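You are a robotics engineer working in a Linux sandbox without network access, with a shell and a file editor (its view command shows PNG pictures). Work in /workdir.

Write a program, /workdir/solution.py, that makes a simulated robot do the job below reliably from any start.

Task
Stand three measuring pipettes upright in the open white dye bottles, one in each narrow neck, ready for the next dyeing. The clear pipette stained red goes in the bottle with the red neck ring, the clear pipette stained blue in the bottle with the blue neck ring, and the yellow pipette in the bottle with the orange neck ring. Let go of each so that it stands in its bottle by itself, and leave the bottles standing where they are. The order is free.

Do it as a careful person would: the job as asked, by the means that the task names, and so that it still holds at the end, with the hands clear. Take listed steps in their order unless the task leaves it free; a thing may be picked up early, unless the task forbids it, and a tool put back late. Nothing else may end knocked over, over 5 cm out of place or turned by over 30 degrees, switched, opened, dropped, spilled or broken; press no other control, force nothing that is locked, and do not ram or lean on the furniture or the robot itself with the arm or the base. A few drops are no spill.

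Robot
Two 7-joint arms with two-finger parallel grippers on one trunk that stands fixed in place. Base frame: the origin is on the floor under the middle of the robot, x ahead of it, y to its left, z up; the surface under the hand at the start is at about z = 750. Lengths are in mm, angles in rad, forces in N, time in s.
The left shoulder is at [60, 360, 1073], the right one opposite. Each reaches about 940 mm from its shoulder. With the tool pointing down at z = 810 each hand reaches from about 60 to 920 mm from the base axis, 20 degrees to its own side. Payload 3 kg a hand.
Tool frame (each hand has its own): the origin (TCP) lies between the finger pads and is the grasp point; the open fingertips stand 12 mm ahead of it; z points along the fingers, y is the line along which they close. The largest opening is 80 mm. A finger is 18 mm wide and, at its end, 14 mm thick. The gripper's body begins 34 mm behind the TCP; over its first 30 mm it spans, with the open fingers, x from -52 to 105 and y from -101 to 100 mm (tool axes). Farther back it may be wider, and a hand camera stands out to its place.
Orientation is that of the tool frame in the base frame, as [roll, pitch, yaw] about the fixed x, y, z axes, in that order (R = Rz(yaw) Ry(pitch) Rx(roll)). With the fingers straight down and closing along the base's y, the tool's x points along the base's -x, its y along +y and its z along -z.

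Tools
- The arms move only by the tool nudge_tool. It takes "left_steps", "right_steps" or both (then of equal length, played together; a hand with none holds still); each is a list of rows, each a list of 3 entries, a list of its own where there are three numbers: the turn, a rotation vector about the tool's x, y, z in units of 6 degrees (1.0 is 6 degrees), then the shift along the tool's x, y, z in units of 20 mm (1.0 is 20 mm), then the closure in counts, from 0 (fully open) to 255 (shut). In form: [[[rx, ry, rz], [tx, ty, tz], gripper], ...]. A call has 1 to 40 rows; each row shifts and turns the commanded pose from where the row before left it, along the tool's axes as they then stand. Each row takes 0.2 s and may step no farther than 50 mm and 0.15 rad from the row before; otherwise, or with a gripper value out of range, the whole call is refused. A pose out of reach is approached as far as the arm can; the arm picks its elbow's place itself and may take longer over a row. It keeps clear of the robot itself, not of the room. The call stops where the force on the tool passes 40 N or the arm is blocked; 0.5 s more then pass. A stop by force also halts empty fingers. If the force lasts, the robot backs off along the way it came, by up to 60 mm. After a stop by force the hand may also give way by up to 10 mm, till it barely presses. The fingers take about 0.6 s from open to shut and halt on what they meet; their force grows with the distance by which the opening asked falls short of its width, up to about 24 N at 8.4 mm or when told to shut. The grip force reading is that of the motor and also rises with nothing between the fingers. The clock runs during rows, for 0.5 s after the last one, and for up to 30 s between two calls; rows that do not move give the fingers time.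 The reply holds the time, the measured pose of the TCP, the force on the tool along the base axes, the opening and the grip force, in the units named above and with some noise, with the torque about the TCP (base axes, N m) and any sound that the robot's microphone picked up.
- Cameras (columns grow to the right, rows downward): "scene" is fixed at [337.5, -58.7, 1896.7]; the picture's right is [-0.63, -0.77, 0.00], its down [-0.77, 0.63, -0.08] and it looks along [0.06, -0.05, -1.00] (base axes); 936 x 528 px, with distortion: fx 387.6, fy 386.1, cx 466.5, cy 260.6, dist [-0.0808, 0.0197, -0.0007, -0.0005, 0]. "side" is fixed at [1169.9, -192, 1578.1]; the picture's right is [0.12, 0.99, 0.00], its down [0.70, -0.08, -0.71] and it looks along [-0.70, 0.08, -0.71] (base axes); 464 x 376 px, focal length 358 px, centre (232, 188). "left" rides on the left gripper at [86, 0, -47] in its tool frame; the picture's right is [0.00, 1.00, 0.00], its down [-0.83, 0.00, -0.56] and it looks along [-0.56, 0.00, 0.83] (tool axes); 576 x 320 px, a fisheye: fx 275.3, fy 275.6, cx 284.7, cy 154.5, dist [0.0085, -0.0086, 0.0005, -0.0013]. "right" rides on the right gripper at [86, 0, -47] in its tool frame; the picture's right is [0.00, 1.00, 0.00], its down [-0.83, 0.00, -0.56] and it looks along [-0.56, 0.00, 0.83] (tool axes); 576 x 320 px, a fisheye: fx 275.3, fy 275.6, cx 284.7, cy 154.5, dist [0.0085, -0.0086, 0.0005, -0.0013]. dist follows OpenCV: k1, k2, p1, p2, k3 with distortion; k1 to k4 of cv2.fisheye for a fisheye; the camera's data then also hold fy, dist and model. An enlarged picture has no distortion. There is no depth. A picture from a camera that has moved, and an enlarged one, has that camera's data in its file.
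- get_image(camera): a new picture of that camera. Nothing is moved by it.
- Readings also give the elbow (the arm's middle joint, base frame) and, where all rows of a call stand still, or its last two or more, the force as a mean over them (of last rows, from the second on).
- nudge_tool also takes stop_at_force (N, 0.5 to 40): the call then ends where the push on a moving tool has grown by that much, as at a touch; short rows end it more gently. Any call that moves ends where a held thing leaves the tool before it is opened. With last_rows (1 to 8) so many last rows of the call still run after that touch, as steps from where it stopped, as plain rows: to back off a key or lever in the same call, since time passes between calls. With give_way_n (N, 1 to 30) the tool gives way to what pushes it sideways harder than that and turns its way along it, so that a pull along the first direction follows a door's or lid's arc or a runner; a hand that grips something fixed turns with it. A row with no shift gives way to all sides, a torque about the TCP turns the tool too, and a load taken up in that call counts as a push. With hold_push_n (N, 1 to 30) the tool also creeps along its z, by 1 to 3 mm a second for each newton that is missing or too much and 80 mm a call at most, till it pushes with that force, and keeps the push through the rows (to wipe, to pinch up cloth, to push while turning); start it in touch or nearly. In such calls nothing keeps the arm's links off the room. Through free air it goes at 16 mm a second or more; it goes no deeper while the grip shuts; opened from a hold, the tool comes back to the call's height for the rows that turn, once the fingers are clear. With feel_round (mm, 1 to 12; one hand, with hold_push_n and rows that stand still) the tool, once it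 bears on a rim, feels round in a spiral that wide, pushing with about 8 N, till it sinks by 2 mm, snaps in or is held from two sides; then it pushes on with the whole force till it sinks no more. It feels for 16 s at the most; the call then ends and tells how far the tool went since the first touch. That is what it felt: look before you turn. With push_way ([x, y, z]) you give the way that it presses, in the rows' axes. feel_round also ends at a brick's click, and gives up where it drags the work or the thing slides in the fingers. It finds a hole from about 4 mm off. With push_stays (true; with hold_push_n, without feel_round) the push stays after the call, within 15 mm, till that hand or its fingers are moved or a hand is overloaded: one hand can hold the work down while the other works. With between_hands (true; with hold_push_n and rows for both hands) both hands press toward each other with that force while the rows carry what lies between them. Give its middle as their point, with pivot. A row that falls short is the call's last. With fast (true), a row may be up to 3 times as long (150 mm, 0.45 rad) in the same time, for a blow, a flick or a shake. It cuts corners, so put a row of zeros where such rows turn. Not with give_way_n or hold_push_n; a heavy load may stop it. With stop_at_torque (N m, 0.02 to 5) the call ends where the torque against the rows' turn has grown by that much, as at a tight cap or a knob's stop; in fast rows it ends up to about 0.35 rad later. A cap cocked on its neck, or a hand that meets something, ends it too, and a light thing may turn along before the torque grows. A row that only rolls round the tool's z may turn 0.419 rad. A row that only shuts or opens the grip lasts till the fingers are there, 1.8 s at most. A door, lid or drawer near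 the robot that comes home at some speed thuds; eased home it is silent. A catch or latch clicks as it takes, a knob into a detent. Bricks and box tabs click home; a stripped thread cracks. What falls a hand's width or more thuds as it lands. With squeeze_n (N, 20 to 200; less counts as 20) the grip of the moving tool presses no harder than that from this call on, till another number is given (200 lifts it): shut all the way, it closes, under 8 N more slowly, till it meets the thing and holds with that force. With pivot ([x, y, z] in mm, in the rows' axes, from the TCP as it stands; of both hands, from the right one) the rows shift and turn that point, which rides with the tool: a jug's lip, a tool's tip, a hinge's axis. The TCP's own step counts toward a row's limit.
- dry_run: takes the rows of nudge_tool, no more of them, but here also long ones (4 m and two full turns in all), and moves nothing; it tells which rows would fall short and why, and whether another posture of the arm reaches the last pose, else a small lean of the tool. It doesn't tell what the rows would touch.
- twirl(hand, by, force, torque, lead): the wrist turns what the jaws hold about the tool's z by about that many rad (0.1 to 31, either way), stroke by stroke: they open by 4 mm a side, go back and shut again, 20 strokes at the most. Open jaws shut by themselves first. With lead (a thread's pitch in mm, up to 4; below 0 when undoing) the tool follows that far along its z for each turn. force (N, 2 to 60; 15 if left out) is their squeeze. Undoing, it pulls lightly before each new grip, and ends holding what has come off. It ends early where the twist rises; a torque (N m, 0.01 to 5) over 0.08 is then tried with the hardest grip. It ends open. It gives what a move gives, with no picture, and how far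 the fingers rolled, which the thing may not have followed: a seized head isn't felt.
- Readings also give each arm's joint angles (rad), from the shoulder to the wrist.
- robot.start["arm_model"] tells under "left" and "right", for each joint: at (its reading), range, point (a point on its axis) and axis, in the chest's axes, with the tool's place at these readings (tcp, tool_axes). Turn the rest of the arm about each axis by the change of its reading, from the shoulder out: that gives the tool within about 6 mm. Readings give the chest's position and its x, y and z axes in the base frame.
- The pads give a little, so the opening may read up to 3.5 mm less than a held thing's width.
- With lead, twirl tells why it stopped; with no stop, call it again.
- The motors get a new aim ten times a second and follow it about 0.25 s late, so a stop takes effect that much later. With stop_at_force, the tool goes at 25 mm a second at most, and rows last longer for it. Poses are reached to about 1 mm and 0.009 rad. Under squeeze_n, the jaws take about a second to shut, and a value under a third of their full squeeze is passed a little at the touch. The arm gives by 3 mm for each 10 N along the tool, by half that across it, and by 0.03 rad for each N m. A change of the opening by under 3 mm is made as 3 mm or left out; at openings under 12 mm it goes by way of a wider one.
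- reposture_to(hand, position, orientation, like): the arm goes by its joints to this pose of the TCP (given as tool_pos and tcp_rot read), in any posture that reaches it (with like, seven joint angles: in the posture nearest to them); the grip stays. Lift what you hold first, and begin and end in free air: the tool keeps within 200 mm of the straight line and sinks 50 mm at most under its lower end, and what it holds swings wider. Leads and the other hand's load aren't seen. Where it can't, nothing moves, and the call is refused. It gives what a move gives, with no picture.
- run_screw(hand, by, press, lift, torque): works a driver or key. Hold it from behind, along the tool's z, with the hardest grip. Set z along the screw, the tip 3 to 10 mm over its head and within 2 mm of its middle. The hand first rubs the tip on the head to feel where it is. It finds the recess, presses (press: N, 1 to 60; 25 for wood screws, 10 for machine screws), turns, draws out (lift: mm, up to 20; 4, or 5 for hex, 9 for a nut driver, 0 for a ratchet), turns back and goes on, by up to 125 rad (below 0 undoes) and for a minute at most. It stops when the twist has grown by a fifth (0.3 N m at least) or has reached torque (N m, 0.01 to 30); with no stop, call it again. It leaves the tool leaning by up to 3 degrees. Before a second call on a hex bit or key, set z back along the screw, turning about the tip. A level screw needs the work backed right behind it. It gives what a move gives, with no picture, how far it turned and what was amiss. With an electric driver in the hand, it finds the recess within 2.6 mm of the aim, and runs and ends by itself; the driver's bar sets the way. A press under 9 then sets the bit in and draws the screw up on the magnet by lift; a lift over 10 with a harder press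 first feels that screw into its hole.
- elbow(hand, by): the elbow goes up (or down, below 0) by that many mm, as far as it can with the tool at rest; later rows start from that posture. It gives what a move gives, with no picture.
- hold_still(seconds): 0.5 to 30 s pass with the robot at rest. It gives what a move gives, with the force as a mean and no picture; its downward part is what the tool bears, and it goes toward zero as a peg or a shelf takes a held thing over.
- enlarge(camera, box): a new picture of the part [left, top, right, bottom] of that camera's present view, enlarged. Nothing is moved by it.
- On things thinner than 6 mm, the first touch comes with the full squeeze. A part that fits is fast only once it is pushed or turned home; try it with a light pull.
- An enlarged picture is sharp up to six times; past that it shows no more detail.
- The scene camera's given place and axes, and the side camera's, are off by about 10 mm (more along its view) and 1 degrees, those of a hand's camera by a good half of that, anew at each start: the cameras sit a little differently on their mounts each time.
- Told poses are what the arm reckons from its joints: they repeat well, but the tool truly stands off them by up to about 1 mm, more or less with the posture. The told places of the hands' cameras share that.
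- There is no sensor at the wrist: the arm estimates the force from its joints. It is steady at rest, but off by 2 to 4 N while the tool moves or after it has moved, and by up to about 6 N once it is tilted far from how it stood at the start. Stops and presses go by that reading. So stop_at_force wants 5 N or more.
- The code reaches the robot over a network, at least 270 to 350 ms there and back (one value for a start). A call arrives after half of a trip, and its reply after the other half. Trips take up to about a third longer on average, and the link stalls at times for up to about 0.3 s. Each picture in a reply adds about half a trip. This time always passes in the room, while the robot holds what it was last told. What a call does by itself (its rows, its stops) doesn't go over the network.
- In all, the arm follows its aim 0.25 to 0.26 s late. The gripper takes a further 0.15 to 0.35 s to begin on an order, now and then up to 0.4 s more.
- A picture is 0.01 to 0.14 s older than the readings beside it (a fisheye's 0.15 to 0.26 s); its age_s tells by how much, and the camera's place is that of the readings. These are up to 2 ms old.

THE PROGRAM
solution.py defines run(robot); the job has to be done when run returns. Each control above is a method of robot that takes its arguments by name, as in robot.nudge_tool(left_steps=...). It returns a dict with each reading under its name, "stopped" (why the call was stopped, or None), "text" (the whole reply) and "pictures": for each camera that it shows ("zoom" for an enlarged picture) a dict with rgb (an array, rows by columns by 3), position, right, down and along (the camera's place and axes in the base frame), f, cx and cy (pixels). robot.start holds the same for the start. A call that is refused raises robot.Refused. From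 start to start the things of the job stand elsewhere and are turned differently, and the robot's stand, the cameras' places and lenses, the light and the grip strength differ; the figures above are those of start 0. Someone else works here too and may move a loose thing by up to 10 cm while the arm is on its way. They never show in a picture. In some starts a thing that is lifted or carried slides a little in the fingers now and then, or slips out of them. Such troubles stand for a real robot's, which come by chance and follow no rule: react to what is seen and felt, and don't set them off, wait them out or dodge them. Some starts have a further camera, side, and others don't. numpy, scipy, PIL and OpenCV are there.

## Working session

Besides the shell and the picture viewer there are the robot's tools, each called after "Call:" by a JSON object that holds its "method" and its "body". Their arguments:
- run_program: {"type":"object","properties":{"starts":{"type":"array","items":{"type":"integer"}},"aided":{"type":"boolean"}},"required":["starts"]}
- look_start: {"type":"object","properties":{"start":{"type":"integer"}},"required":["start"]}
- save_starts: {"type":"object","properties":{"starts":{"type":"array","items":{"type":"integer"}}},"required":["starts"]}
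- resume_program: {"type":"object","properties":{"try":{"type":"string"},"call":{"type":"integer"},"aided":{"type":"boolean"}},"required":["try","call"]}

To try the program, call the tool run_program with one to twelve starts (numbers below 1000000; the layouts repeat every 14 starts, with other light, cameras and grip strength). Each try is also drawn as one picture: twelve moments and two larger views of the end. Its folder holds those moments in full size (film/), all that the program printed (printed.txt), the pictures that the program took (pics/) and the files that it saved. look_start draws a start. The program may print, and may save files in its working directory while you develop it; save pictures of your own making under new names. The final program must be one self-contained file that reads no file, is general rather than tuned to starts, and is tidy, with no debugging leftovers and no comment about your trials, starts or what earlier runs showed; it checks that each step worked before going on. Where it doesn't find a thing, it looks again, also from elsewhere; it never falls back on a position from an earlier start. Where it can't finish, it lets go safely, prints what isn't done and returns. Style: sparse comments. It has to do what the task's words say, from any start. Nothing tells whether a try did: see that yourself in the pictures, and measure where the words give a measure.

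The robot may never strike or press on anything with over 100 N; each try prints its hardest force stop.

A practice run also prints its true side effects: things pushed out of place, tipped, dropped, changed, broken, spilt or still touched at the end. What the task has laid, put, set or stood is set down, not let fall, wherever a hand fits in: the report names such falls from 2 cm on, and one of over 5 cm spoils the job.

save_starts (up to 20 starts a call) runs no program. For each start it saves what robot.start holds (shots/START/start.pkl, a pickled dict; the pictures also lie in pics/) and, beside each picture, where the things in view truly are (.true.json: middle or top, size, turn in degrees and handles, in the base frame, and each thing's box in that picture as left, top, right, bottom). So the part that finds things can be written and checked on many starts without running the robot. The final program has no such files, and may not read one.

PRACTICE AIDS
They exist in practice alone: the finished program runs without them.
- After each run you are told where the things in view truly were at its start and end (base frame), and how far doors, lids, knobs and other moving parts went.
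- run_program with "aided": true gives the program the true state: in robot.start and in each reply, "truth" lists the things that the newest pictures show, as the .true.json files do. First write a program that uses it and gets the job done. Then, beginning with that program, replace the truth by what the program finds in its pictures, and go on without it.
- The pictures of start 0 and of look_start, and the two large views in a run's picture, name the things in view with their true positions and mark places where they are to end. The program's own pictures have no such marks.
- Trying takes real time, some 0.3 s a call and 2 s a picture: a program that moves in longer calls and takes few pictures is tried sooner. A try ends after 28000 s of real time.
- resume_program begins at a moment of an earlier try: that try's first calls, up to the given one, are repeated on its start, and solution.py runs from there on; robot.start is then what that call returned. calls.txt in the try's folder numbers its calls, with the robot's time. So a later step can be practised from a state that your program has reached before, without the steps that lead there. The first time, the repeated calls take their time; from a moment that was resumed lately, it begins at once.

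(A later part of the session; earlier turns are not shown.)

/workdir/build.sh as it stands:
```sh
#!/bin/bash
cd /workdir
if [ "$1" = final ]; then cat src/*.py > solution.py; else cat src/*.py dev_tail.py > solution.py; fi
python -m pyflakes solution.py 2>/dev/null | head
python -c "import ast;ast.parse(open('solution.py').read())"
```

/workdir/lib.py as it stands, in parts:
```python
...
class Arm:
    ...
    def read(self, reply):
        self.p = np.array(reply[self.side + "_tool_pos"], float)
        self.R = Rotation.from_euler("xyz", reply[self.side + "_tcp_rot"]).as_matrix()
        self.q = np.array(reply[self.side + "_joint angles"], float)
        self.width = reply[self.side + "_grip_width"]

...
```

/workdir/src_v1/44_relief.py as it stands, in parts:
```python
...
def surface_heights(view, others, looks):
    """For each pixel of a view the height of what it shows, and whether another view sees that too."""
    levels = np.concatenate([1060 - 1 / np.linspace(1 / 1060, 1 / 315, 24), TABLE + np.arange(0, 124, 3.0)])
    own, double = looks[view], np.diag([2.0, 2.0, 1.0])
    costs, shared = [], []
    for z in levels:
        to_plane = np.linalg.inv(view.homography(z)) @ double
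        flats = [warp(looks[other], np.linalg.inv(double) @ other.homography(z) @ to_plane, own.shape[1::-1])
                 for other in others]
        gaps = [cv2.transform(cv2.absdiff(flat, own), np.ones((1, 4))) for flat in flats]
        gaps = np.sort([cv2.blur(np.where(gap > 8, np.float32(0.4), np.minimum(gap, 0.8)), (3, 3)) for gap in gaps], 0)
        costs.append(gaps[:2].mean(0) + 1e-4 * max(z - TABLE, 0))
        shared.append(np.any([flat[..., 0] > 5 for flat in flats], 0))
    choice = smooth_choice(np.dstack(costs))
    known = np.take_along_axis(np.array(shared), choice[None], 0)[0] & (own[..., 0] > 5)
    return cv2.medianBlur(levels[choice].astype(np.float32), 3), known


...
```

```bash
cd /workdir; cat src/30_view.py src/35_calib.py src/43_held.py
```

```text
# ---------------------------------------------------------------- pictures

class Camera:
    """A hand's camera: where it is told to sit, and the corrections found by calibration."""

    def __init__(self, shot, arm):
        self.lens = {key: shot[key] for key in ("f", "cx", "cy")}
        self.size = np.array(shot["rgb"].shape[1::-1])
        self.offset = arm.R.T @ (shot["position"] - arm.p)
        self.axes = arm.R.T @ np.column_stack([shot["right"], shot["down"], shot["along"]])
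        self.axes = Rotation.from_matrix(self.axes).as_matrix()
        self.error = np.zeros(6)
        self.gains = np.ones(3)

    def box_round(self, arm, points, margin=0.0):
        """The square of the fisheye picture that holds these points."""
        d = (np.atleast_2d(points) - arm.p - arm.R @ self.offset) @ (arm.R @ self.axes)
        side = np.maximum(np.hypot(d[:, 0], d[:, 1]), 1e-6)
        pixels = d[:, :2] * (self.lens["f"] * np.arctan2(side, d[:, 2]) / side)[:, None]
        pixels += [self.lens["cx"], self.lens["cy"]]
        half = np.ptp(pixels, axis=0).max() / 2 + margin * self.lens["f"] / np.linalg.norm(d, axis=1).mean()
        half = np.clip(half, 40, self.size[1] / 2 - 12)
        middle = np.clip((pixels.min(0) + pixels.max(0)) / 2, half, self.size - half - 1)
        return [int(v) for v in (*(middle - half), *(middle + half))]


class View:
    """An enlarged, and so undistorted, picture from a hand's camera."""

    def __init__(self, shot, camera, tool, opening):
        self.camera, self.raw = camera, shot["rgb"]
        self.f, self.centre = shot["f"], np.array([shot["cx"], shot["cy"]])
        self.told = np.array(shot["position"], float)
        self.told_axes = Rotation.from_matrix(
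            np.column_stack([shot["right"], shot["down"], shot["along"]])).as_matrix()
        self.tool, self.opening = tool, opening
        self.settle()

    def settle(self):
        """Apply the camera's calibration."""
        self.position = self.told + self.told_axes @ self.camera.error[:3]
        self.axes = self.told_axes @ turn(self.camera.error[3:])
        self.rgb = (self.raw * self.camera.gains).astype(np.float32)
        self.fields = {}
        self.seen = np.ones(self.raw.shape[:2], np.uint8)
        p, R = self.tool
        for box in finger_boxes(self.opening) + [-2, 2, 0, 2, 0, 2]:
            corners = self.project(p + grid(*box.reshape(3, 2)) @ R.T)
            cv2.fillConvexPoly(self.seen, cv2.convexHull(corners.astype(np.int32)), 0)

    def project(self, points):
        d = (points - self.position) @ self.axes
        return self.centre + self.f * d[..., :2] / np.maximum(d[..., 2:], 1.0)

    def rays(self, pixels):
        """Directions in the camera's own axes."""
        return unit(np.concatenate([(pixels - self.centre) / self.f, np.ones((len(pixels), 1))], 1))

    def pixel_size(self, point):
        return (point - self.position) @ self.axes[:, 2] / self.f

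    def sample(self, image, points):
        return pick(image, self.project(points))

    def shows(self, points):
        return self.sample(self.seen, points) > 0

    def edges(self, blur):
        """The edge field, smoothed over that many pixels."""
        blur = round(2 * blur) / 2
        if blur not in self.fields:
            field = edge_field(self.rgb) if blur == 0 else cv2.GaussianBlur(self.edges(0), (0, 0), blur)
            self.fields[blur] = field * self.seen[..., None]
        return self.fields[blur]

    def footprint(self, z):
        """The bounds (x0, y0, x1, y1) of what the picture shows of a level plane."""
        rays = self.rays(grid((0, self.raw.shape[1]), (0, self.raw.shape[0]))) @ self.axes.T
        corners = self.position + rays * ((z - self.position[2]) / np.minimum(rays[:, 2:], -0.25))
        return np.concatenate([corners[:, :2].min(0), corners[:, :2].max(0)])

    def homography(self, z):
        """From x and y on a level plane to pixels."""
        K = np.array([[self.f, 0, self.centre[0]], [0, self.f, self.centre[1]], [0, 0, 1]])
        return K @ self.axes.T @ np.column_stack([[1, 0, 0], [0, 1, 0], z * UP - self.position])

    def flatten(self, image, bounds, z, cell):
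        """The image as seen from above on a level plane; columns run along x and rows along y."""
        size = tuple(int(n) for n in (np.array(bounds[2:]) - bounds[:2]) / cell)
        return warp(image, self.homography(z) @ [[cell, 0, bounds[0]], [0, cell, bounds[1]], [0, 0, 1]], size)


def warp(image, source_of, size):
    return cv2.warpPerspective(image, source_of, size, flags=cv2.INTER_LINEAR | cv2.WARP_INVERSE_MAP)


def pick(image, pixels):
    """The image's values at these pixels; zero outside."""
    flat = pixels.reshape(-1, 2).astype(np.float32)
    padded = np.vstack([flat, np.zeros((-len(flat) % 1024, 2), np.float32)]).reshape(-1, 1024, 2)
    values = cv2.remap(image, padded, None, cv2.INTER_LINEAR)
    return values.reshape(-1, *image.shape[2:])[:len(flat)].reshape(pixels.shape[:-1] + image.shape[2:])


def edge_field(rgb):
    """For each pixel the doubled angle of the colour gradient, as a vector that saturates at length 1."""
    smooth = cv2.GaussianBlur(np.sqrt(rgb + 8) * 16, (0, 0), 0.9)
    gx, gy = (cv2.Sobel(smooth, cv2.CV_32F, *order, scale=1 / 8) for order in ((1, 0), (0, 1)))
    xx, yy, xy = (gx * gx).sum(-1), (gy * gy).sum(-1), (gx * gy).sum(-1)
    energy = xx + yy
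    floor = max(8 * np.percentile(energy[energy > 0], 30), 4.0)
    nearby = cv2.dilate(energy, cv2.getStructuringElement(cv2.MORPH_ELLIPSE, (5, 5)))
    return (np.dstack([xx - yy, 2 * xy]) / (nearby + floor)[..., None]).astype(np.float32)


# ---------------------------------------------------------------- calibration

def landmarks(view):
    """Rays to the picture's distinct spots, and how these look from above."""
    level, cell = TABLE + 15, 0.8
    bounds = view.footprint(level)
    grey = cv2.cvtColor(np.sqrt(view.raw / np.float32(255)), cv2.COLOR_RGB2GRAY)
    flat = (255 * view.flatten(grey, bounds, level, cell)).astype(np.uint8)
    mask = cv2.erode(view.flatten(view.seen, bounds, level, cell), np.ones((15, 15), np.uint8))
    spots = cv2.SIFT_create(1500, contrastThreshold=0.008, edgeThreshold=6).detect(flat, mask)
    upright = {spot.pt: cv2.KeyPoint(*spot.pt, spot.size, 0) for spot in spots if spot.size < 12}
    spots, looks = cv2.SIFT_create().compute(flat, list(upright.values()))
    if looks is None:
        return np.zeros((0, 3)), np.zeros((0, 128), np.float32)
    points = np.array([(*(bounds[:2] + cell * (np.array(spot.pt) - 0.25)), level) for spot in spots])
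    return view.rays(view.project(points)), unit(np.sqrt(looks)).astype(np.float32)


def meet(a, ray_a, b, ray_b):
    """Where two rays pass closest, and by how much they miss."""
    normal = np.cross(ray_a, ray_b)
    size = np.maximum((normal ** 2).sum(-1), 1e-9)
    along = (np.cross(b - a, ray_b) * normal).sum(-1) / size
    miss = ((b - a) * normal).sum(-1) / np.sqrt(size)
    return a + along[..., None] * ray_a + 0.5 * miss[..., None] * unit(normal), miss


class Calibration:
    """Fits how the cameras truly sit, so that rays to the same spot meet."""

    SPREAD = np.array([5.0] * 3 + [0.008] * 3)

    def __init__(self, cameras):
        self.cameras = cameras
        self.views, self.marks, self.matches = [], [], {}

    def add(self, views):
        known = len(self.views)
        self.views += views
        self.marks += [landmarks(view) for view in views]
        pairs = [(i, j) for j in range(known, len(self.views)) for i in range(j)
                 if np.linalg.norm(self.views[i].told - self.views[j].told) > 50]
        for gate in (4.0,) if known else (22.0, 4.0):
            self.matches.update({pair: self.match(*pair, gate) for pair in pairs})
            self.solve(gate)

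    def match(self, i, j, gate):
        (rays_a, looks_a), (rays_b, looks_b) = self.marks[i], self.marks[j]
        likeness = looks_a @ looks_b.T
        a, b = np.nonzero(likeness > 0.88)
        order = np.argsort(-likeness[a, b])
        a, b = a[order], b[order]
        point, miss = meet(self.views[i].position, rays_a[a] @ self.views[i].axes.T,
                           self.views[j].position, rays_b[b] @ self.views[j].axes.T)
        keep = (np.abs(miss) < gate) & (np.abs(point[:, 2] - TABLE - 40) < 55 + 2 * gate)
        a, b = a[keep], b[keep]
        best = np.intersect1d(np.unique(a, return_index=True)[1], np.unique(b, return_index=True)[1])[:80]
        return np.column_stack([np.full(len(best), i), rays_a[a[best]], np.full(len(best), j), rays_b[b[best]]])

    def solve(self, gate):
        groups = [rows for rows in self.matches.values() if len(rows) >= 10]
        if len(groups) < 6:
            raise Setback("the pictures have too little in common to calibrate the cameras")
        rows = np.vstack(groups)
        share = np.concatenate([np.full(len(group), 4 / (len(group) + 20)) for group in groups])
        owner = [self.cameras.index(view.camera) for view in self.views]
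        told, told_axes = np.array([v.told for v in self.views]), np.array([v.told_axes for v in self.views])

        def crossings(x):
            error = (x.reshape(-1, 6) * self.SPREAD)[owner]
            position = told + np.einsum("nij,nj->ni", told_axes, error[:, :3])
            axes = told_axes @ turn(error[:, 3:])
            ends = [(position[i], np.einsum("nij,nj->ni", axes[i], rays))
                    for i, rays in ((rows[:, 0].astype(int), rows[:, 1:4]), (rows[:, 4].astype(int), rows[:, 5:]))]
            points, miss = meet(*ends[0], *ends[1])
            return np.concatenate([miss, points[:, 2] - TABLE - 0.5])

        x = np.concatenate([camera.error / self.SPREAD for camera in self.cameras])
        for scale in np.geomspace(gate / 2, 1.0, 8):
            misses = crossings(x)
            slopes = np.column_stack([crossings(x + 1e-3 * e) - misses for e in np.eye(len(x))]) / 1e-3
            meets, lies = 1 / (1 + (misses.reshape(2, -1) / [[scale], [2 * scale]]) ** 2)
            weights = np.concatenate([share * meets, 0.03 * share * meets * lies ** 2])
            x -= np.linalg.solve(slopes.T * weights @ slopes + np.eye(len(x)), slopes.T * weights @ misses + x)
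        for camera, error in zip(self.cameras, x.reshape(-1, 6) * self.SPREAD):
            camera.error = error
        for view in self.views:
            view.settle()


def balance_colours(camera, views):
    """Set the camera's gains so that what is nearly grey comes out grey."""
    pixels = np.vstack([view.raw[::4, ::4].reshape(-1, 3) for view in views]) + 1.0
    pixels = pixels[(pixels.min(1) > 35) & (pixels.max(1) < 245)]
    tint = np.log(pixels) - np.log(pixels).mean(1, keepdims=True)
    cast = np.zeros(3)
    for reach in (0.25, 0.15, 0.1):
        cast = np.median(tint[np.linalg.norm(tint - cast, axis=1) < reach], axis=0)
    camera.gains = np.exp(-cast)


# ---------------------------------------------------------------- a pipette in the fingers or in a bottle

def free_part(outline, load):
    """The rows of an outline that the fingers neither hide nor squeeze."""
    u, pinch = outline[:, 0], load.place_of(np.zeros(3))
    return outline[(np.abs(u - pinch) > 15) & ((pinch < BULB_FROM) | (u < BULB_FROM - 6))]


def fit_load(views, arm):
    """The pose in the tool frame of the pipette that the hand holds, searched round the one expected."""
    load = arm.load
    pinch, square = load.place_of(np.zeros(3)), unit(np.cross([0.0, 1.0, 0.0], load.axis))
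    outline = free_part(pipette_outline(5.0), load)
    pitch, yaw, lift, shift = grid(rad(np.arange(-30, 31, 1.5)), rad(np.arange(-9, 10, 1.5)),
                                   np.arange(-8, 9, 2), (-2.5, 0, 2.5)).T[..., None]
    axes = unit(load.axis + np.tan(pitch) * square + np.tan(yaw) * [0, 1, 0])
    middles = load.at(pinch) + lift * square + shift * [0, 1, 0] - pinch * axes
    doubt = (0.25 * np.abs(pitch) + 0.5 * np.abs(yaw) + 0.008 * np.abs(lift))[:, 0]

    def support(middles, axes, outline, blur):
        return rod_support(views, arm.p + middles @ arm.R.T, axes @ arm.R.T, outline, blur).mean(1)

    best = (support(middles, axes, outline, 1.2) * (1 - doubt)).argmax()
    outline, slides = free_part(OUTLINE, load), np.arange(-30, 31.0)[:, None]
    middles, axes = middles[best] + slides * axes[best], np.tile(axes[best], (len(slides), 1))
    best = (support(middles, axes, outline, 0.8) * (1 - 0.003 * np.abs(slides[:, 0]))).argmax()
    rod = Rod(middles[best], axes[best]).from_tool(arm.p, arm.R)
    return fit_rod(views, rod, ((1.2, 0.8), (0.6, 0.4)), outline).to_tool(arm.p, arm.R)


def fit_standing(views, rim):
    """The best fit of a pipette that leans in the bottle, by its bulb above the rim."""
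    outline = OUTLINE[OUTLINE[:, 0] > BOTTLE_DEPTH - HALF + 2]
    x, y, lean_x, lean_y, z = grid(*[np.arange(-6, 7, 1.5)] * 2, *[np.linspace(-0.2, 0.2, 5)] * 2, (-1, 2, 5, 8)).T
    axes = unit(np.column_stack([lean_x, lean_y, np.ones(len(x))]))
    middles = rim + np.column_stack([x, y, z]) + (HALF - BOTTLE_DEPTH) * axes
    best = (rod_support(views, middles, axes, outline, 0.8) @ np.where(outline[:, 0] == CAP, 2.5, 1.0)).argmax()
    return fit_rod(views, Rod(middles[best], axes[best]), ((0.8, 0.4),), outline)
```

```bash
cd /workdir; cat src/40_find.py src/42_bottles.py; cat t_plan.py; ls runs
```

```text
# ---------------------------------------------------------------- finding the pipettes

def pipette_outline(step):
    """Rows of (place along the axis, radius, angle of the outward normal from the side towards the bulb's end)."""
    u = np.arange(-HALF + 2, CAP, step)
    lean = -np.arctan((radius_at(u + 1) - radius_at(u - 1)) / 2)
    side = np.column_stack([u - radius_at(u) * np.tan(lean), radius_at(u) / np.cos(lean), lean])
    cap = grid([CAP], [HALF - CAP], np.linspace(0.3, np.pi - 0.3, int(25 / step) + 2))
    return np.vstack([side, side * [1, 1, -1] + [0, 0, np.pi], cap])


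def pipette_template(step):
    """The outline with weights, and with negative ones beside and beyond it, where a mere streak has edges too."""
    own = pipette_outline(step)
    own = own[own[:, 0] > -45]
    weights = np.select([own[:, 0] == CAP, own[:, 0] > BULB_FROM], [2.5, 1.0], 0.35)
    weights /= weights.sum()
    beyond = grid(np.arange(78, 98, step), [6.8], [0, np.pi])
    return (np.vstack([own, own + [0, 3.5, 0], beyond]),
            np.concatenate([weights, -0.25 * weights, np.full(len(beyond), -0.3 / len(beyond))]))


OUTLINE = pipette_outline(2.0)


def edge_support(view, points, tangents, blur):
    """How well the picture's edges run along these bits of outline; blur is in mm."""
    pixels = view.project(points)
    dx, dy = np.moveaxis(view.project(points + tangents) - pixels, -1, 0)
    field = pick(view.edges(np.clip(blur / view.pixel_size(points.reshape(-1, 3)[0]), 0, 12)), pixels)
    along = (field[..., 0] * (dy * dy - dx * dx) - field[..., 1] * 2 * dx * dy) / (dx * dx + dy * dy + 1e-9)
    return np.maximum(along, 0)


def silhouette(eye, middles, axes, outline):
    u, radius, angle = outline.T[:, None, :, None]
    centres = middles[:, None] + u * axes[:, None]
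    side = unit(np.cross(axes, middles - eye))[:, None]
    ahead = np.cross(unit(centres - eye), side)
    return (centres + radius * (np.cos(angle) * side + np.sin(angle) * ahead),
            np.cos(angle) * ahead - np.sin(angle) * side)


def rod_support(views, middles, axes, outline, blur):
    """For each pose and each bit of outline, the support summed over the views."""
    return sum(edge_support(view, *silhouette(view.position, middles, axes, outline), blur) for view in views)


def climb(score, spread, rounds=7, count=80):
    """Maximise a score of small offsets by sampling round the best so far."""
    random = np.random.default_rng(1)
    middle, shape = np.zeros(len(spread)), np.diag(np.square(spread))
    for _ in range(rounds):
        tries = random.multivariate_normal(middle, shape, count)
        tries[0] = middle
        elite = tries[np.argsort(-score(tries))[:count // 8]]
        shape = 0.3 * shape + 0.7 * (elite - middle).T @ (elite - middle) / len(elite)
        middle = elite.mean(0)
    return middle


def rate_rod(views, rod, outline=OUTLINE):
    """The share of the outline's visible part that lies on edges."""
    shown = sum(view.shows(rod.at(outline[:, 0])).sum() for view in views)
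    support = rod_support(views, rod.middle[None], rod.axis[None], outline, 0.0).sum()
    return support / max(shown, 0.75 * len(outline) * min(len(views), 2))


def fit_rod(views, rod, stages=((2.5, 1.5), (0.8, 0.4)), outline=OUTLINE):
    """Move a pipette's pose till its outline lies on the edges in all views; stages are (reach, blur)."""
    weights = np.where(outline[:, 0] == CAP, 2.5, 1.0)
    for reach, blur in stages:
        sides = np.array(across(rod.axis))

        def poses(x):
            return rod.middle + x[:, :2] @ sides + x[:, 2:3] * rod.axis, unit(rod.axis + x[:, 3:] @ sides / 50)

        best = climb(lambda x: rod_support(views, *poses(x), outline, blur) @ weights, np.full(5, reach))
        rod = Rod(*(part[0] for part in poses(best[None])))
    rod.score = rate_rod(views, rod, outline)
    return rod


def stray(view, rod, outline):
    """How far aside one picture shows the ends of this part of the pipette; infinite where it does not show."""
    side = unit(np.cross(rod.axis, rod.middle - view.position))
    low, high = outline[:, 0].min(), outline[:, 0].max()
    first, last = grid(*[np.arange(-12, 12.1, 0.75)] * 2).T
    slope, off = (last - first) / (high - low), np.maximum(np.abs(first), np.abs(last))
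    middles, axes = rod.middle + np.outer(first - slope * low, side), unit(rod.axis + np.outer(slope, side))
    best = (rod_support([view], middles, axes, outline, 0.5).mean(1) * (1 - 0.02 * off)).argmax()
    seen = fit_rod([view], Rod(middles[best], axes[best]), ((0.5, 0.3),), outline)
    return off[best] if seen.score > 0.22 else np.inf


def bulb_sightings(views, count=10):
    """For each view the likeliest bulb ends, as a point and a direction on a level plane."""
    size, level = 640, TABLE + 45
    corners, spectra = [], []
    for view in views:
        sight = view.rays(np.array([view.raw.shape[1::-1]]) / 2)[0] @ view.axes.T
        corner = (view.position + sight * (level - view.position[2]) / sight[2])[:2] - size / 2
        bounds = np.concatenate([corner, corner + size + 0.5])
        mask = cv2.erode(view.flatten(view.seen, bounds, level, 1.0), np.ones((7, 7), np.uint8))
        field = edge_field(view.flatten(view.rgb, bounds, level, 1.0)) * mask[..., None]
        corners.append(corner)
        spectra.append(fft.rfft2(field.transpose(2, 0, 1)))
    spectra = np.array(spectra)
    outline, weights = pipette_template(2.0)
    u, radius, lean = outline.T
    shape = np.column_stack([u - CAP + radius * np.sin(lean), radius * np.cos(lean)])
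    best, way = np.zeros((2, len(views), size, size), np.float32)
    for angle in rad(np.arange(0, 360, 4)):
        x, y = np.rint(shape @ turn([0, 0, angle])[:2, :2].T).astype(int).T
        template = np.zeros((2, size, size), np.float32)
        for channel, wave in zip(template, (np.cos, np.sin)):
            np.add.at(channel, (-y, -x), -weights * wave(2 * (angle - lean)))
        match = fft.irfft2((spectra * fft.rfft2(template)).sum(1))
        way[match > best] = angle
        best = np.maximum(best, match)
    for view, corner, match, angles in zip(views, corners, best, way):
        y, x = np.nonzero((match == cv2.dilate(match, np.ones((21, 21), np.uint8))) & (match > 0.15))
        for i in np.argsort(-match[y, x])[:count]:
            yield view, np.array([corner[0] + x[i], corner[1] + y[i], level]), heading(angles[y[i], x[i]])


def find_rods(views, near=None):
    """Everything in the views that is shaped like a pipette, the best first."""
    outline, weights = pipette_template(5.0)

    def best_of(witnesses, ends, axes, blur):
        ends, axes = np.broadcast_arrays(np.atleast_2d(ends), axes)
        middles = ends - CAP * axes
        support = rod_support(witnesses, middles, axes, outline, blur) @ weights / max(len(witnesses), 2)
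        best = (support - (middles[:, 2] - HALF * axes[:, 2] < TABLE - 8)).argmax()
        return Rod(middles[best], axes[best], support[best])

    def witnesses_of(end, way):
        return [view for view in views if view.shows(np.array([end, end - 40 * way])).all()]

    guesses = []
    for view, point, way in bulb_sightings(views):
        if near is None or np.linalg.norm(point[:2] - near[:2]) < 200:
            sight, z = unit(point - view.position), TABLE + np.arange(4, 100, 2.0)[:, None]
            witnesses = witnesses_of(point, way) or [view]
            guesses.append(best_of(witnesses, point + sight * (z - point[2]) / sight[2], way, 1.2))
    ends, rods = [], []
    for guess in sorted(guesses, key=lambda guess: -guess.score):
        end, azimuth = guess.at(CAP), np.arctan2(guess.axis[1], guess.axis[0])
        witnesses = witnesses_of(end, guess.axis)
        if len(ends) < 14 and witnesses and all(np.linalg.norm(end - other) > 8 for other in ends):
            ends.append(end)
            swerve, rise = rad(grid(np.arange(-48, 49, 2), np.arange(-12, 43, 3))).T
            rod = fit_rod(witnesses, best_of(witnesses, end, heading(azimuth + swerve, rise), 1.2))
            rods.append(best_of(witnesses, rod.at(CAP), rod.axis, 0.0))
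    return sorted(rods, key=lambda rod: -rod.score)


def hue_of(rgb):
    """Hue in degrees, and the spread between the channels."""
    r, g, b = np.moveaxis(rgb, -1, 0)
    return np.degrees(np.arctan2(np.sqrt(3) * (g - b), 2 * r - g - b)), np.ptp(rgb, axis=-1)


def has_hue(rgb, window, least):
    hue, spread = hue_of(rgb)
    return ((hue - window[0]) % 360 < window[1] - window[0]) & (spread > least)


def stains(views, rod):
    """For each colour how well it fits the pipette: yellow all over, or red or blue on the stem alone."""
    u, offset = np.meshgrid(np.r_[-62:-14, 42:66], (-1.2, 0, 1.2))
    fits = []
    for view in views:
        side = unit(np.cross(rod.axis, rod.middle - view.position))
        shown = view.shows(rod.at(u))
        stem, bulb = shown & (u < 0), shown & (u > 0)
        if stem.sum() > 60 and bulb.sum() > 20:
            inner = view.sample(view.rgb, rod.at(u) + offset[..., None] * side)
            beside = [view.sample(view.rgb, rod.at(u) + (sign * (radius_at(u) + 3))[..., None] * side)
                      for sign in (-1, 1)]
            own = inner - 0.5 * np.array(beside)
            red, blue, yellow = (has_hue(own, window, 0.15 * inner.max(-1)).all(0) for window in STAIN_HUES.values())
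            fits.append([red[stem].mean() - red[bulb].mean(), blue[stem].mean() - blue[bulb].mean(),
                         min(yellow[stem].mean(), yellow[bulb].mean())])
    return dict(zip(STAIN_HUES, np.percentile(fits, 65, axis=0) if fits else np.zeros(3)))


def stained(views, rods, colour, least):
    """Those that may be the pipette of this colour, the likeliest first."""
    rated = [(rod, stains(views, rod)) for rod in rods if rod.score > least]
    rated = [(rod, fits[colour]) for rod, fits in rated if fits[colour] >= max(0.15, *fits.values())]
    return [rod for rod, fit in sorted(rated, key=lambda pair: -pair[0].score - 0.3 * pair[1])]


# ---------------------------------------------------------------- finding the bottles

def bottle_outline():
    """Rows of (radius, depth under the rim, azimuth from the side that faces the eye, whether it runs upright)."""
    whole, near = rad(np.arange(0, 360, 12)), rad(np.arange(-90, 91, 10))
    flanks = rad([-90, 90])
    return np.vstack([grid([BORE], [0.3], whole, [0]), grid([NECK], [0], near + np.pi, [0]),
                      grid([NECK], [RING_DROP], near, [0]), grid([RING], [RING_DROP + 2], near, [0]),
                      grid([NECK], (3, 6, 9), flanks, [1]), grid([BODY], np.arange(SHOULDER_DROP, 90, 8), flanks, [1])])


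BOTTLE_OUTLINE = bottle_outline()


def facing(view, rim):
    return np.arctan2(view.position[1] - rim[..., 1], view.position[0] - rim[..., 0])


def bottle_support(views, rims, blur):
    """For each place of the rim, the share of the bottle's outline that lies on edges."""
    radius, drop, azimuth, upright = BOTTLE_OUTLINE.T[..., None]
    support = 0.0
    for view in views:
        outward = heading(azimuth[:, 0] + facing(view, rims)[:, None])
        points = rims[:, None] + radius * outward - drop * UP
        support += edge_support(view, points, np.where(upright, UP, np.cross(UP, outward)), blur).mean(1)
    return support / len(views)


def ring_colours(views, rim):
    """For each colour the share of the neck ring that has it, with white above and below."""
    shares = []
    for view in views:
        outward = heading(facing(view, rim) + rad(np.arange(-45, 46, 5)))
        neck, ring, shoulder = (view.sample(view.rgb, rim + radius * outward - drop * UP) for radius, drop in
                                ((NECK, 4), ((NECK + RING) / 2, RING_DROP + 0.7), (BODY - 1.5, SHOULDER_DROP - 7)))
        white = np.all([(np.ptp(part, axis=1) < 0.35 * part.max(1)) & (part.min(1) > 50) for part in (neck, shoulder)], 0)
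        shares.append([(white & has_hue(ring, window, 0.4 * ring.max(1))).mean() for window in RING_HUES.values()])
    return dict(zip(RING_HUES, np.mean(shares, 0)))


def fit_bottle(views, rim, reach=2.0):
    """The rim's middle near that place, and how well the outline fits there."""
    for spread, blur in ((reach, 1.0), (0.6, 0.4)):
        rim = rim + climb(lambda x: bottle_support(views, rim + x, blur), [spread, spread, 0.7 * (len(views) > 1)], 6, 64)
    return rim, bottle_support(views, rim[None], 0.0)[0]


def find_bottles(views):
    """For each ring colour, the rim of the bottle that has it."""
    level, cell = TABLE + BOTTLE_HEIGHT, 0.8
    x, y = (np.indices((41, 41))[::-1] - 20) * cell
    band = np.exp(-((np.hypot(x, y) - (BORE + NECK) / 2) / 1.2) ** 2)
    template = np.dstack([x * x - y * y, 2 * x * y]) * (band / (x * x + y * y + 1e-9) / band.sum())[..., None]
    found = {}
    for view in views:
        bounds = view.footprint(level)
        field = edge_field(view.flatten(view.rgb, bounds, level, cell))
        match = cv2.matchTemplate(field, template.astype(np.float32), cv2.TM_CCORR)
        y, x = np.nonzero((match == cv2.dilate(match, np.ones((15, 15), np.uint8))) & (match > 0.2))
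        for i in np.argsort(-match[y, x])[:6]:
            guess = np.array([*(bounds[:2] + cell * np.array([x[i] + 20, y[i] + 20])), level])
            witnesses = [other for other in views if other.shows(guess - grid((-12, 12), (-12, 12), (0, 25))).all()]
            if len(witnesses) < 2 or any(np.linalg.norm(guess - rim) < 8 for rim, _ in found.values()):
                continue
            rim, support = fit_bottle(witnesses, guess, 3.0)
            for colour, share in ring_colours(witnesses, rim).items():
                if share > 0.3 and support > 0.25 and share + support > found.get(colour, (None, 0))[1]:
                    found[colour] = rim, share + support
    return {colour: rim for colour, (rim, _) in found.items()}
from dv import *
import time
class Fake:
    def __init__(s,start): s.start=start
def parked(P):
    for arm in P.arms.values():
        spot=arm.shoulder+[330,180*np.sign(arm.shoulder[1]),170]; q,_=P.postures(arm,spot[None],np.diag([-1.,1,-1])[None]); arm.q=q[0]; arm.p=spot; arm.R=np.diag([-1.,1,-1])
def setup(run):
    d=pickle.load(open(run+'/data.pkl','rb'))
    P=Planner(Fake(d['start'])); parked(P)
    P.terrain.bottles,out=pickle.load(open(run+'/terr.pkl','rb'))
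    P.terrain.work=[o[0] for o in out.values()]
    return P,out
def describe(P,r,rim,wet):
    t=time.time()
    try:
        arm,g,q=P.plan_grip(r,rim,wet)
        s='%s u=%d a=%.0f flip=%d roll=%d open=%d cost %.2f off %.1f'%(arm.side,g.kind[0],np.degrees(g.kind[1]),g.kind[2],np.degrees(np.arcsin(g.R[2,1])),g.opening,g.cost,np.linalg.norm(g.p-r.at(g.kind[0])))
        t=time.time()-t; pl=P.plan_standing(arm,g.load,rim)
        if pl:
            s+=' | stand %.2f z=%s depth %.0f'%(pl.cost,pl.R[:,2],pl.depth)
            if by_stem(g.load):
                tk=P.plan_taking(arm,pl,second_grips(g.load)); s+=' | take %.2f z=%s y=%s'%(tk.cost,tk.R[:,2],tk.R[:,1])
        else: s+=' NO STANDING'
    except Setback as e:
        s=str(e); t=time.time()-t
    return '%4.1fs '%t+s
def one(run):
    cv2.setNumThreads(1)
    P,out=setup(run); L=[]
    for n,(m,a,H) in out.items():
        c=n.split('-')[0].split()[0]
        r=Rod(m,a); P.terrain.measured=H.copy(); P.terrain.filled={'yellow':set(),'red':{'orange'},'blue':{'orange','red'}}[c]; P.terrain.leave_out(r)
        L.append('%s %s %s'%(run[-7:],n[:4],describe(P,r,P.terrain.bottles[BOTTLE_FOR[c]],c in WET)))
    return '\n'.join(L)
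if __name__=='__main__':
    import multiprocessing as mp
    with mp.Pool(2) as p:
        for s in p.imap(one,RUNS): print(s,flush=True)
002_start0
003_start0
004_start0
005_start0
005_start14
006_start0
006_start14
007_start0
007_start14
008_start10
009_start12
009_start2
009_start5
009_start6
009_start9
010_start5
011_start5
012_start16
012_start20
013_start16
014_start16
015_start16
016_start16
```

```bash
cd /workdir; cp /tmp/relief_old.py src/44_relief.py
python - <<'E'
p='src/44_relief.py'; s=open(p).read()
old="        gaps = np.sort([cv2.blur(np.where(gap > 8, np.float32(0.4), np.minimum(gap, 0.8)), (3, 3)) for gap in gaps], 0)\n"
new="        gaps = [np.where(gap > 8, np.float32(0.4), np.minimum(gap, 0.8)) * (own[..., 0] > 5) for gap in gaps]\n        gaps = np.sort([cv2.blur(gap, (3, 3)) for gap in gaps], 0)\n"
assert old in s; open(p,'w').write(s.replace(old,new))
E
./build.sh; cat dv.py; cat t_halo.py; cat t_terr.py; cat lg.py; ls runs/012_start16 runs/012_start20
```

```text
import pickle, glob, sys, numpy as np, cv2
src=''.join(open(f).read() for f in sorted(glob.glob('/workdir/src/*.py')))
open('/workdir/lib.py','w').write(src)
from lib import *
import lib
RUNS=['runs/008_start10']+['runs/009_start%d'%s for s in (5,2,6,12,9)]
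def load(run):
    d=pickle.load(open('/workdir/'+run+'/data.pkl','rb'))
    arms={s:Arm(d['start'],s) for s in SIDES}
    cams={s:Camera(d['start']['pictures'][s],arms[s]) for s in SIDES}
    mk=lambda t:View(t[1],cams[t[0]],t[2],t[3])
    return d,cams,[mk(t) for t in d['survey']],{k:[mk(t) for t in v] for k,v in d['close'].items()}
def sheet(ims,cols,out,scale=1):
    h=max(i.shape[0] for i in ims); w=max(i.shape[1] for i in ims)
    rows=(len(ims)+cols-1)//cols
    S=np.zeros((rows*h,cols*w,3),np.uint8)
    for k,i in enumerate(ims):
        i=np.clip(i,0,255).astype(np.uint8)
        if i.ndim==2: i=np.dstack([i]*3)
        S[k//cols*h:k//cols*h+i.shape[0],k%cols*w:k%cols*w+i.shape[1]]=i
    if scale!=1: S=cv2.resize(S,None,fx=scale,fy=scale,interpolation=cv2.INTER_AREA if scale<1 else cv2.INTER_LINEAR)
    cv2.imwrite(out,S[...,::-1])
def true_rod(d,name):
    t=[t for t in d['truth'] if t['name']==name][-1]
    return Rod(t['centre'],heading(rad(t['yaw']),rad(t['tilt'])))
NAMES=['yellow pipette','red-stained pipette','blue-stained pipette','green pipette']
def calibrated(run):
    import os
    d,c,sv,cl=load(run); f='/workdir/'+run+'/cal.pkl'
    if not os.path.exists(f):
        calibrate(sv); pickle.dump({s:c[s].error for s in SIDES},open(f,'wb'))
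    e=pickle.load(open(f,'rb'))
    for s in SIDES: c[s].error=e[s]; balance_colours(c[s],sv)
    for v in sv+sum(cl.values(),[]): v.settle()
    return d,c,sv,cl
np.set_printoptions(precision=2,suppress=True,linewidth=200)
def crop(v,centre,half=110,z=None,rods=(),cols=((0,255,0),(255,0,255),(255,255,0),(0,255,255)),scale=2):
    im=np.clip(v.rgb,0,255).astype(np.uint8).copy(); im=cv2.resize(im,None,fx=scale,fy=scale,interpolation=cv2.INTER_CUBIC)
    for r,c in zip(rods,list(cols)*9):
        P=v.project(silhouette(v.position,r.middle[None],r.axis[None],OUTLINE)[0][0])
        for p in P: cv2.circle(im,tuple(np.rint(((p+.5)*scale-.5)*16).astype(int)),8,c,-1,cv2.LINE_AA,4)
    c=v.project(np.asarray(centre,float))*scale; h=int(half/v.pixel_size(centre)*scale)
    return cv2.resize(cv2.getRectSubPix(im,(2*h,2*h),(float(c[0]),float(c[1]))),(440,440),interpolation=cv2.INTER_AREA)
from t_show import *
from lg import getlog
def job(a):
    cv2.setNumThreads(1)
    f,hid=a; lib.HID=hid
    d,V=getlog(f); r=Rod(*d['rods'][0]); T=Terrain(); T.measure(V,r.at(CAP-50),190,[r]); T.leave_out(r)
    return show(T.measured,r)
if __name__=='__main__':
    import multiprocessing as mp
    F=['runs/012_start16/log_069_rods.pkl','runs/012_start20/log_071_rods.pkl','runs/012_start16/log_110_rods.pkl','runs/012_start16/log_030_rods.pkl']
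    with mp.Pool(2) as p: ims=p.map(job,[(f,h) for h in (0.4,0.15,0.07) for f in F])
    sheet(ims,4,'v/a.png',1)
from t_plan import *
import multiprocessing as mp, os
def f(run):
    cv2.setNumThreads(1)
    if os.path.exists(run+'/terr.pkl'): os.remove(run+'/terr.pkl')
    setup(run)
if __name__=='__main__':
    with mp.Pool(2) as p: p.map(f,RUNS,1)
from dv import *
import types
def views_of(d):
    out=[]
    for v in d['views']:
        cam=types.SimpleNamespace(error=v['error'],gains=v['gains'])
        A=v['told_axes']
        shot=dict(rgb=cv2.imdecode(v['jpg'],1)[...,::-1].copy(),f=v['f'],cx=v['centre'][0],cy=v['centre'][1],position=v['told'],right=A[:,0],down=A[:,1],along=A[:,2])
        w=View(shot,cam,v['tool'],v['opening']); w.truth=v['truth']; out.append(w)
    return out
def getlog(f):
    d=pickle.load(open(f,'rb')); return d,views_of(d)
def truth_near(views,point):
    T=[t for v in views for t in (v.truth or []) if t['name'].endswith('pipette')]
    if not T: return None
    return min(T,key=lambda t:np.linalg.norm(t['centre']-point))
def draw(v,rods,outline=OUTLINE,cols=((0,255,0),(255,0,255),(0,255,255))):
    im=np.clip(v.rgb,0,255).astype(np.uint8).copy()
    for r,c in zip(rods,cols):
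        for p in v.project(silhouette(v.position,r.middle[None],r.axis[None],outline[::2])[0][0]):
            if np.abs(p).max()<3000: cv2.circle(im,tuple(np.rint(p*16).astype(int)),12,c,-1,cv2.LINE_AA,4)
    return im
if __name__=='__main__':
    ims=[]
    for f in sys.argv[1:]:
        d,V=getlog(f)
        if d['kind']=='load':
            r=Rod(*d['load']).from_tool(d['p'],d['R']); pr=Rod(*d['prior']).from_tool(d['p'],d['R']); rods=[r]
        elif d['kind']=='rods': rods=[Rod(*x) for x in d['rods'][:3]]; r=rods[0]
        else: r=Rod(*d['rod']); rods=[r]
        t=truth_near(V,r.middle)
        print(f,'fit',r.middle,r.axis,'%.2f'%r.score,'truth',t and (t['centre'],t['yaw'],t['tilt']))
        ims+=[draw(v,rods) for v in V]
    sheet(ims,3 if len(ims)%4 else 4,'v/a.png',min(1,(12/len(ims))**.5*.7))
runs/012_start16:
calls.txt
film
film.png
log_022_rods.pkl
log_030_rods.pkl
log_035_there.pkl
log_045_load.pkl
log_049_stray.pkl
log_069_rods.pkl
log_075_there.pkl
log_087_load.pkl
log_093_load.pkl
log_095_stray.pkl
log_097_stray.pkl
log_110_rods.pkl
log_116_there.pkl
log_127_load.pkl
log_129_stray.pkl
log_131_stray.pkl
log_151_standing.pkl
log_165_rods.pkl
log_169_standing.pkl
log_189_rods.pkl
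log_198_rods.pkl
log_208_standing.pkl
log_217_rods.pkl
log_222_there.pkl
log_233_load.pkl
log_235_stray.pkl
log_237_stray.pkl
log_247_standing.pkl
log_257_standing.pkl
log_277_rods.pkl
log_282_standing.pkl
log_287_standing.pkl
log_297_standing.pkl
log_315_rods.pkl
log_321_standing.pkl
log_326_standing.pkl
log_336_standing.pkl
notes.txt
pics
printed.txt
solution.py
terr_030.pkl
terr_069.pkl
terr_110.pkl
terr_217.pkl

runs/012_start20:
calls.txt
film
film.png
log_022_rods.pkl
log_030_rods.pkl
log_036_there.pkl
log_063_rods.pkl
log_071_rods.pkl
log_076_there.pkl
log_086_load.pkl
log_092_load.pkl
log_094_stray.pkl
log_096_stray.pkl
log_108_rods.pkl
log_114_there.pkl
log_124_rods.pkl
log_130_there.pkl
log_140_rods.pkl
log_145_there.pkl
log_158_load.pkl
log_168_load.pkl
log_176_load.pkl
log_183_load.pkl
log_185_stray.pkl
log_187_stray.pkl
log_196_standing.pkl
log_207_standing.pkl
log_227_rods.pkl
log_251_rods.pkl
log_260_rods.pkl
log_264_standing.pkl
log_273_rods.pkl
log_278_there.pkl
log_289_load.pkl
log_291_stray.pkl
log_293_stray.pkl
log_305_standing.pkl
log_310_standing.pkl
log_314_standing.pkl
notes.txt
pics
printed.txt
solution.py
terr_030.pkl
terr_071.pkl
terr_108.pkl
terr_124.pkl
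terr_140.pkl
terr_273.pkl
```

Call:
{"method": "run_program", "body": {"starts": [16,21], "aided": true}}

```text
start 16: the program ran to its end; ended at 836 s after 326 calls; force stops 0; side effects: none; picture: runs/017_start16/film.png
truly, at the start (base frame, mm): red-stained pipette middle [757.0, 2.0, 801.0], turned 154.0 degrees; dye bottle middle [440.0, 100.0, 808.0], turned 90.0 degrees; blue-stained pipette middle [872.0, -185.0, 800.0], turned 93.0 degrees; dye bottle middle [390.0, -50.0, 808.0], turned 90.0 degrees; yellow pipette middle [579.0, 213.0, 755.0], turned -177.0 degrees; dye bottle middle [420.0, 220.0, 808.0], turned 90.0 degrees; spray bottle trigger middle [421.0, 632.0, 975.0], turned to -0.0 degrees (shut 0.0, open 20.0); lid middle [370.0, 500.0, 861.0], turned 84.0 degrees; orange-dotted dough ball middle [605.0, -180.0, 774.0], turned 90.0 degrees; orange-flecked dough ball middle [625.0, -268.0, 774.0], turned 90.0 degrees; blue-patched dough ball middle [672.0, -251.0, 775.0], turned 90.0 degrees; plastic bowl middle [535.0, 300.0, 777.0], turned 90.0 degrees; plastic bowl middle [560.0, -310.0, 780.0], turned 90.0 degrees; split dough ball middle [671.0, -119.0, 774.0], turned 90.0 degrees; plastic bowl middle [525.0, 455.0, 777.0], turned 90.0 degrees; dented dough ball middle [630.0, -379.0, 776.0], turned 90.0 degrees
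truly, at the end (base frame, mm): red-stained pipette middle [443.0, 101.0, 828.0], turned -21.0 degrees; dye bottle middle [440.0, 100.0, 808.0], turned 90.0 degrees; blue-stained pipette middle [389.0, -47.0, 831.0], turned -26.0 degrees; dye bottle middle [390.0, -50.0, 808.0], turned 90.0 degrees; yellow pipette middle [416.0, 222.0, 827.0], turned 5.0 degrees; dye bottle middle [420.0, 220.0, 808.0], turned 90.0 degrees; spray bottle trigger middle [421.0, 632.0, 975.0], turned to -0.0 degrees (shut 0.0, open 20.0); lid middle [370.0, 500.0, 861.0], turned 84.0 degrees; spray bottle middle [390.0, 650.0, 885.0], turned 150.0 degrees; dye bottle middle [370.0, 500.0, 808.0], turned 84.0 degrees; unopened bag of flour middle [365.0, -690.0, 834.0], turned 82.0 degrees
truly, parts that move: spray bottle trigger turns from 0 (shut) to 20 (open) degrees: -0 at the start, -0 to -0 on the way, -0 at the end; red-stained pipette bulb slides from 0 (shut) to 6 (open) mm: -0 at the start, -0 to 6 on the way, -0 at the end; blue-stained pipette bulb slides from 0 (shut) to 6 (open) mm: -0 at the start, -0 to 4 on the way, -0 at the end; yellow pipette bulb slides from 0 (shut) to 6 (open) mm: -0 at the start, -0 to 2.6 on the way, -0 at the end; green pipette bulb slides from 0 (shut) to 6 (open) mm: -0 at the start, -0 to -0 on the way, -0 at the end
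yellow pipette: the hands have no room at the bottle
yellow pipette: the hands have no room at the bottle
yellow pipette: the hands have no room at the bottle
yellow pipette: the hands have no room at the bottle
yellow pipette: the hands have no room at the bottle
yellow pipette: the hands have no room at the bottle
yellow pipette: neither hand reaches a grip on the pipette
yellow pipette: the hands have no room at the bottle
yellow pipette: the hands have no room at the bottle
Not done: the red pipette is not seen standing in the bottle with the red ring.
Not done: the blue pipette is not seen standing in the bottle with the blue ring.

start 21: the program ran to its end; ended at 447 s after 178 calls; force stops 0; side effects: none; picture: runs/017_start21/film.png
truly, at the start (base frame, mm): red-stained pipette middle [757.0, 1.0, 801.0], turned 154.0 degrees; dye bottle middle [440.0, 100.0, 808.0], turned 90.0 degrees; blue-stained pipette middle [872.0, -186.0, 800.0], turned 93.0 degrees; dye bottle middle [390.0, -50.0, 808.0], turned 90.0 degrees; dye bottle middle [420.0, 220.0, 808.0], turned 90.0 degrees; spray bottle trigger middle [422.0, 632.0, 975.0], turned to -0.0 degrees (shut 0.0, open 20.0); lid middle [370.0, 500.0, 861.0], turned 84.0 degrees; plastic bowl middle [535.0, 300.0, 777.0], turned 90.0 degrees; plastic bowl middle [525.0, 455.0, 777.0], turned 90.0 degrees; orange-dotted dough ball middle [605.0, -180.0, 774.0], turned 90.0 degrees; green pipette middle [637.0, 318.0, 755.0], turned 101.0 degrees; plastic bowl middle [560.0, -310.0, 780.0], turned 90.0 degrees; lid middle [410.0, 390.0, 758.0], turned 90.0 degrees; orange-flecked dough ball middle [625.0, -268.0, 774.0], turned 90.0 degrees; dye bottle middle [370.0, 500.0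, 808.0], turned 84.0 degrees; blue-patched dough ball middle [672.0, -251.0, 775.0], turned 90.0 degrees
truly, at the end (base frame, mm): red-stained pipette middle [442.0, 102.0, 828.0], turned 6.0 degrees; dye bottle middle [440.0, 100.0, 808.0], turned 90.0 degrees; blue-stained pipette middle [390.0, -45.0, 830.0], turned -72.0 degrees; dye bottle middle [390.0, -50.0, 808.0], turned 90.0 degrees; yellow pipette middle [418.0, 225.0, 827.0], turned -85.0 degrees; dye bottle middle [420.0, 220.0, 808.0], turned 90.0 degrees; spray bottle trigger middle [422.0, 632.0, 975.0], turned to -0.0 degrees (shut 0.0, open 20.0); lid middle [370.0, 500.0, 861.0], turned 84.0 degrees; spray bottle middle [390.0, 650.0, 885.0], turned 150.0 degrees; dye bottle middle [370.0, 500.0, 808.0], turned 84.0 degrees; unopened bag of flour middle [365.0, -690.0, 834.0], turned 82.0 degrees
truly, parts that move: spray bottle trigger turns from 0 (shut) to 20 (open) degrees: -0 at the start, -0 to -0 on the way, -0 at the end; green pipette bulb slides from 0 (shut) to 6 (open) mm: -0 at the start, -0 to -0 on the way, -0 at the end; red-stained pipette bulb slides from 0 (shut) to 6 (open) mm: -0 at the start, -0 to 6 on the way, -0 at the end; blue-stained pipette bulb slides from 0 (shut) to 6 (open) mm: -0 at the start, -0 to 6 on the way, -0 at the end; yellow pipette bulb slides from 0 (shut) to 6 (open) mm: -0 at the start, -0 to 6 on the way, -0 at the end
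red pipette: the right hand met something on its way
```

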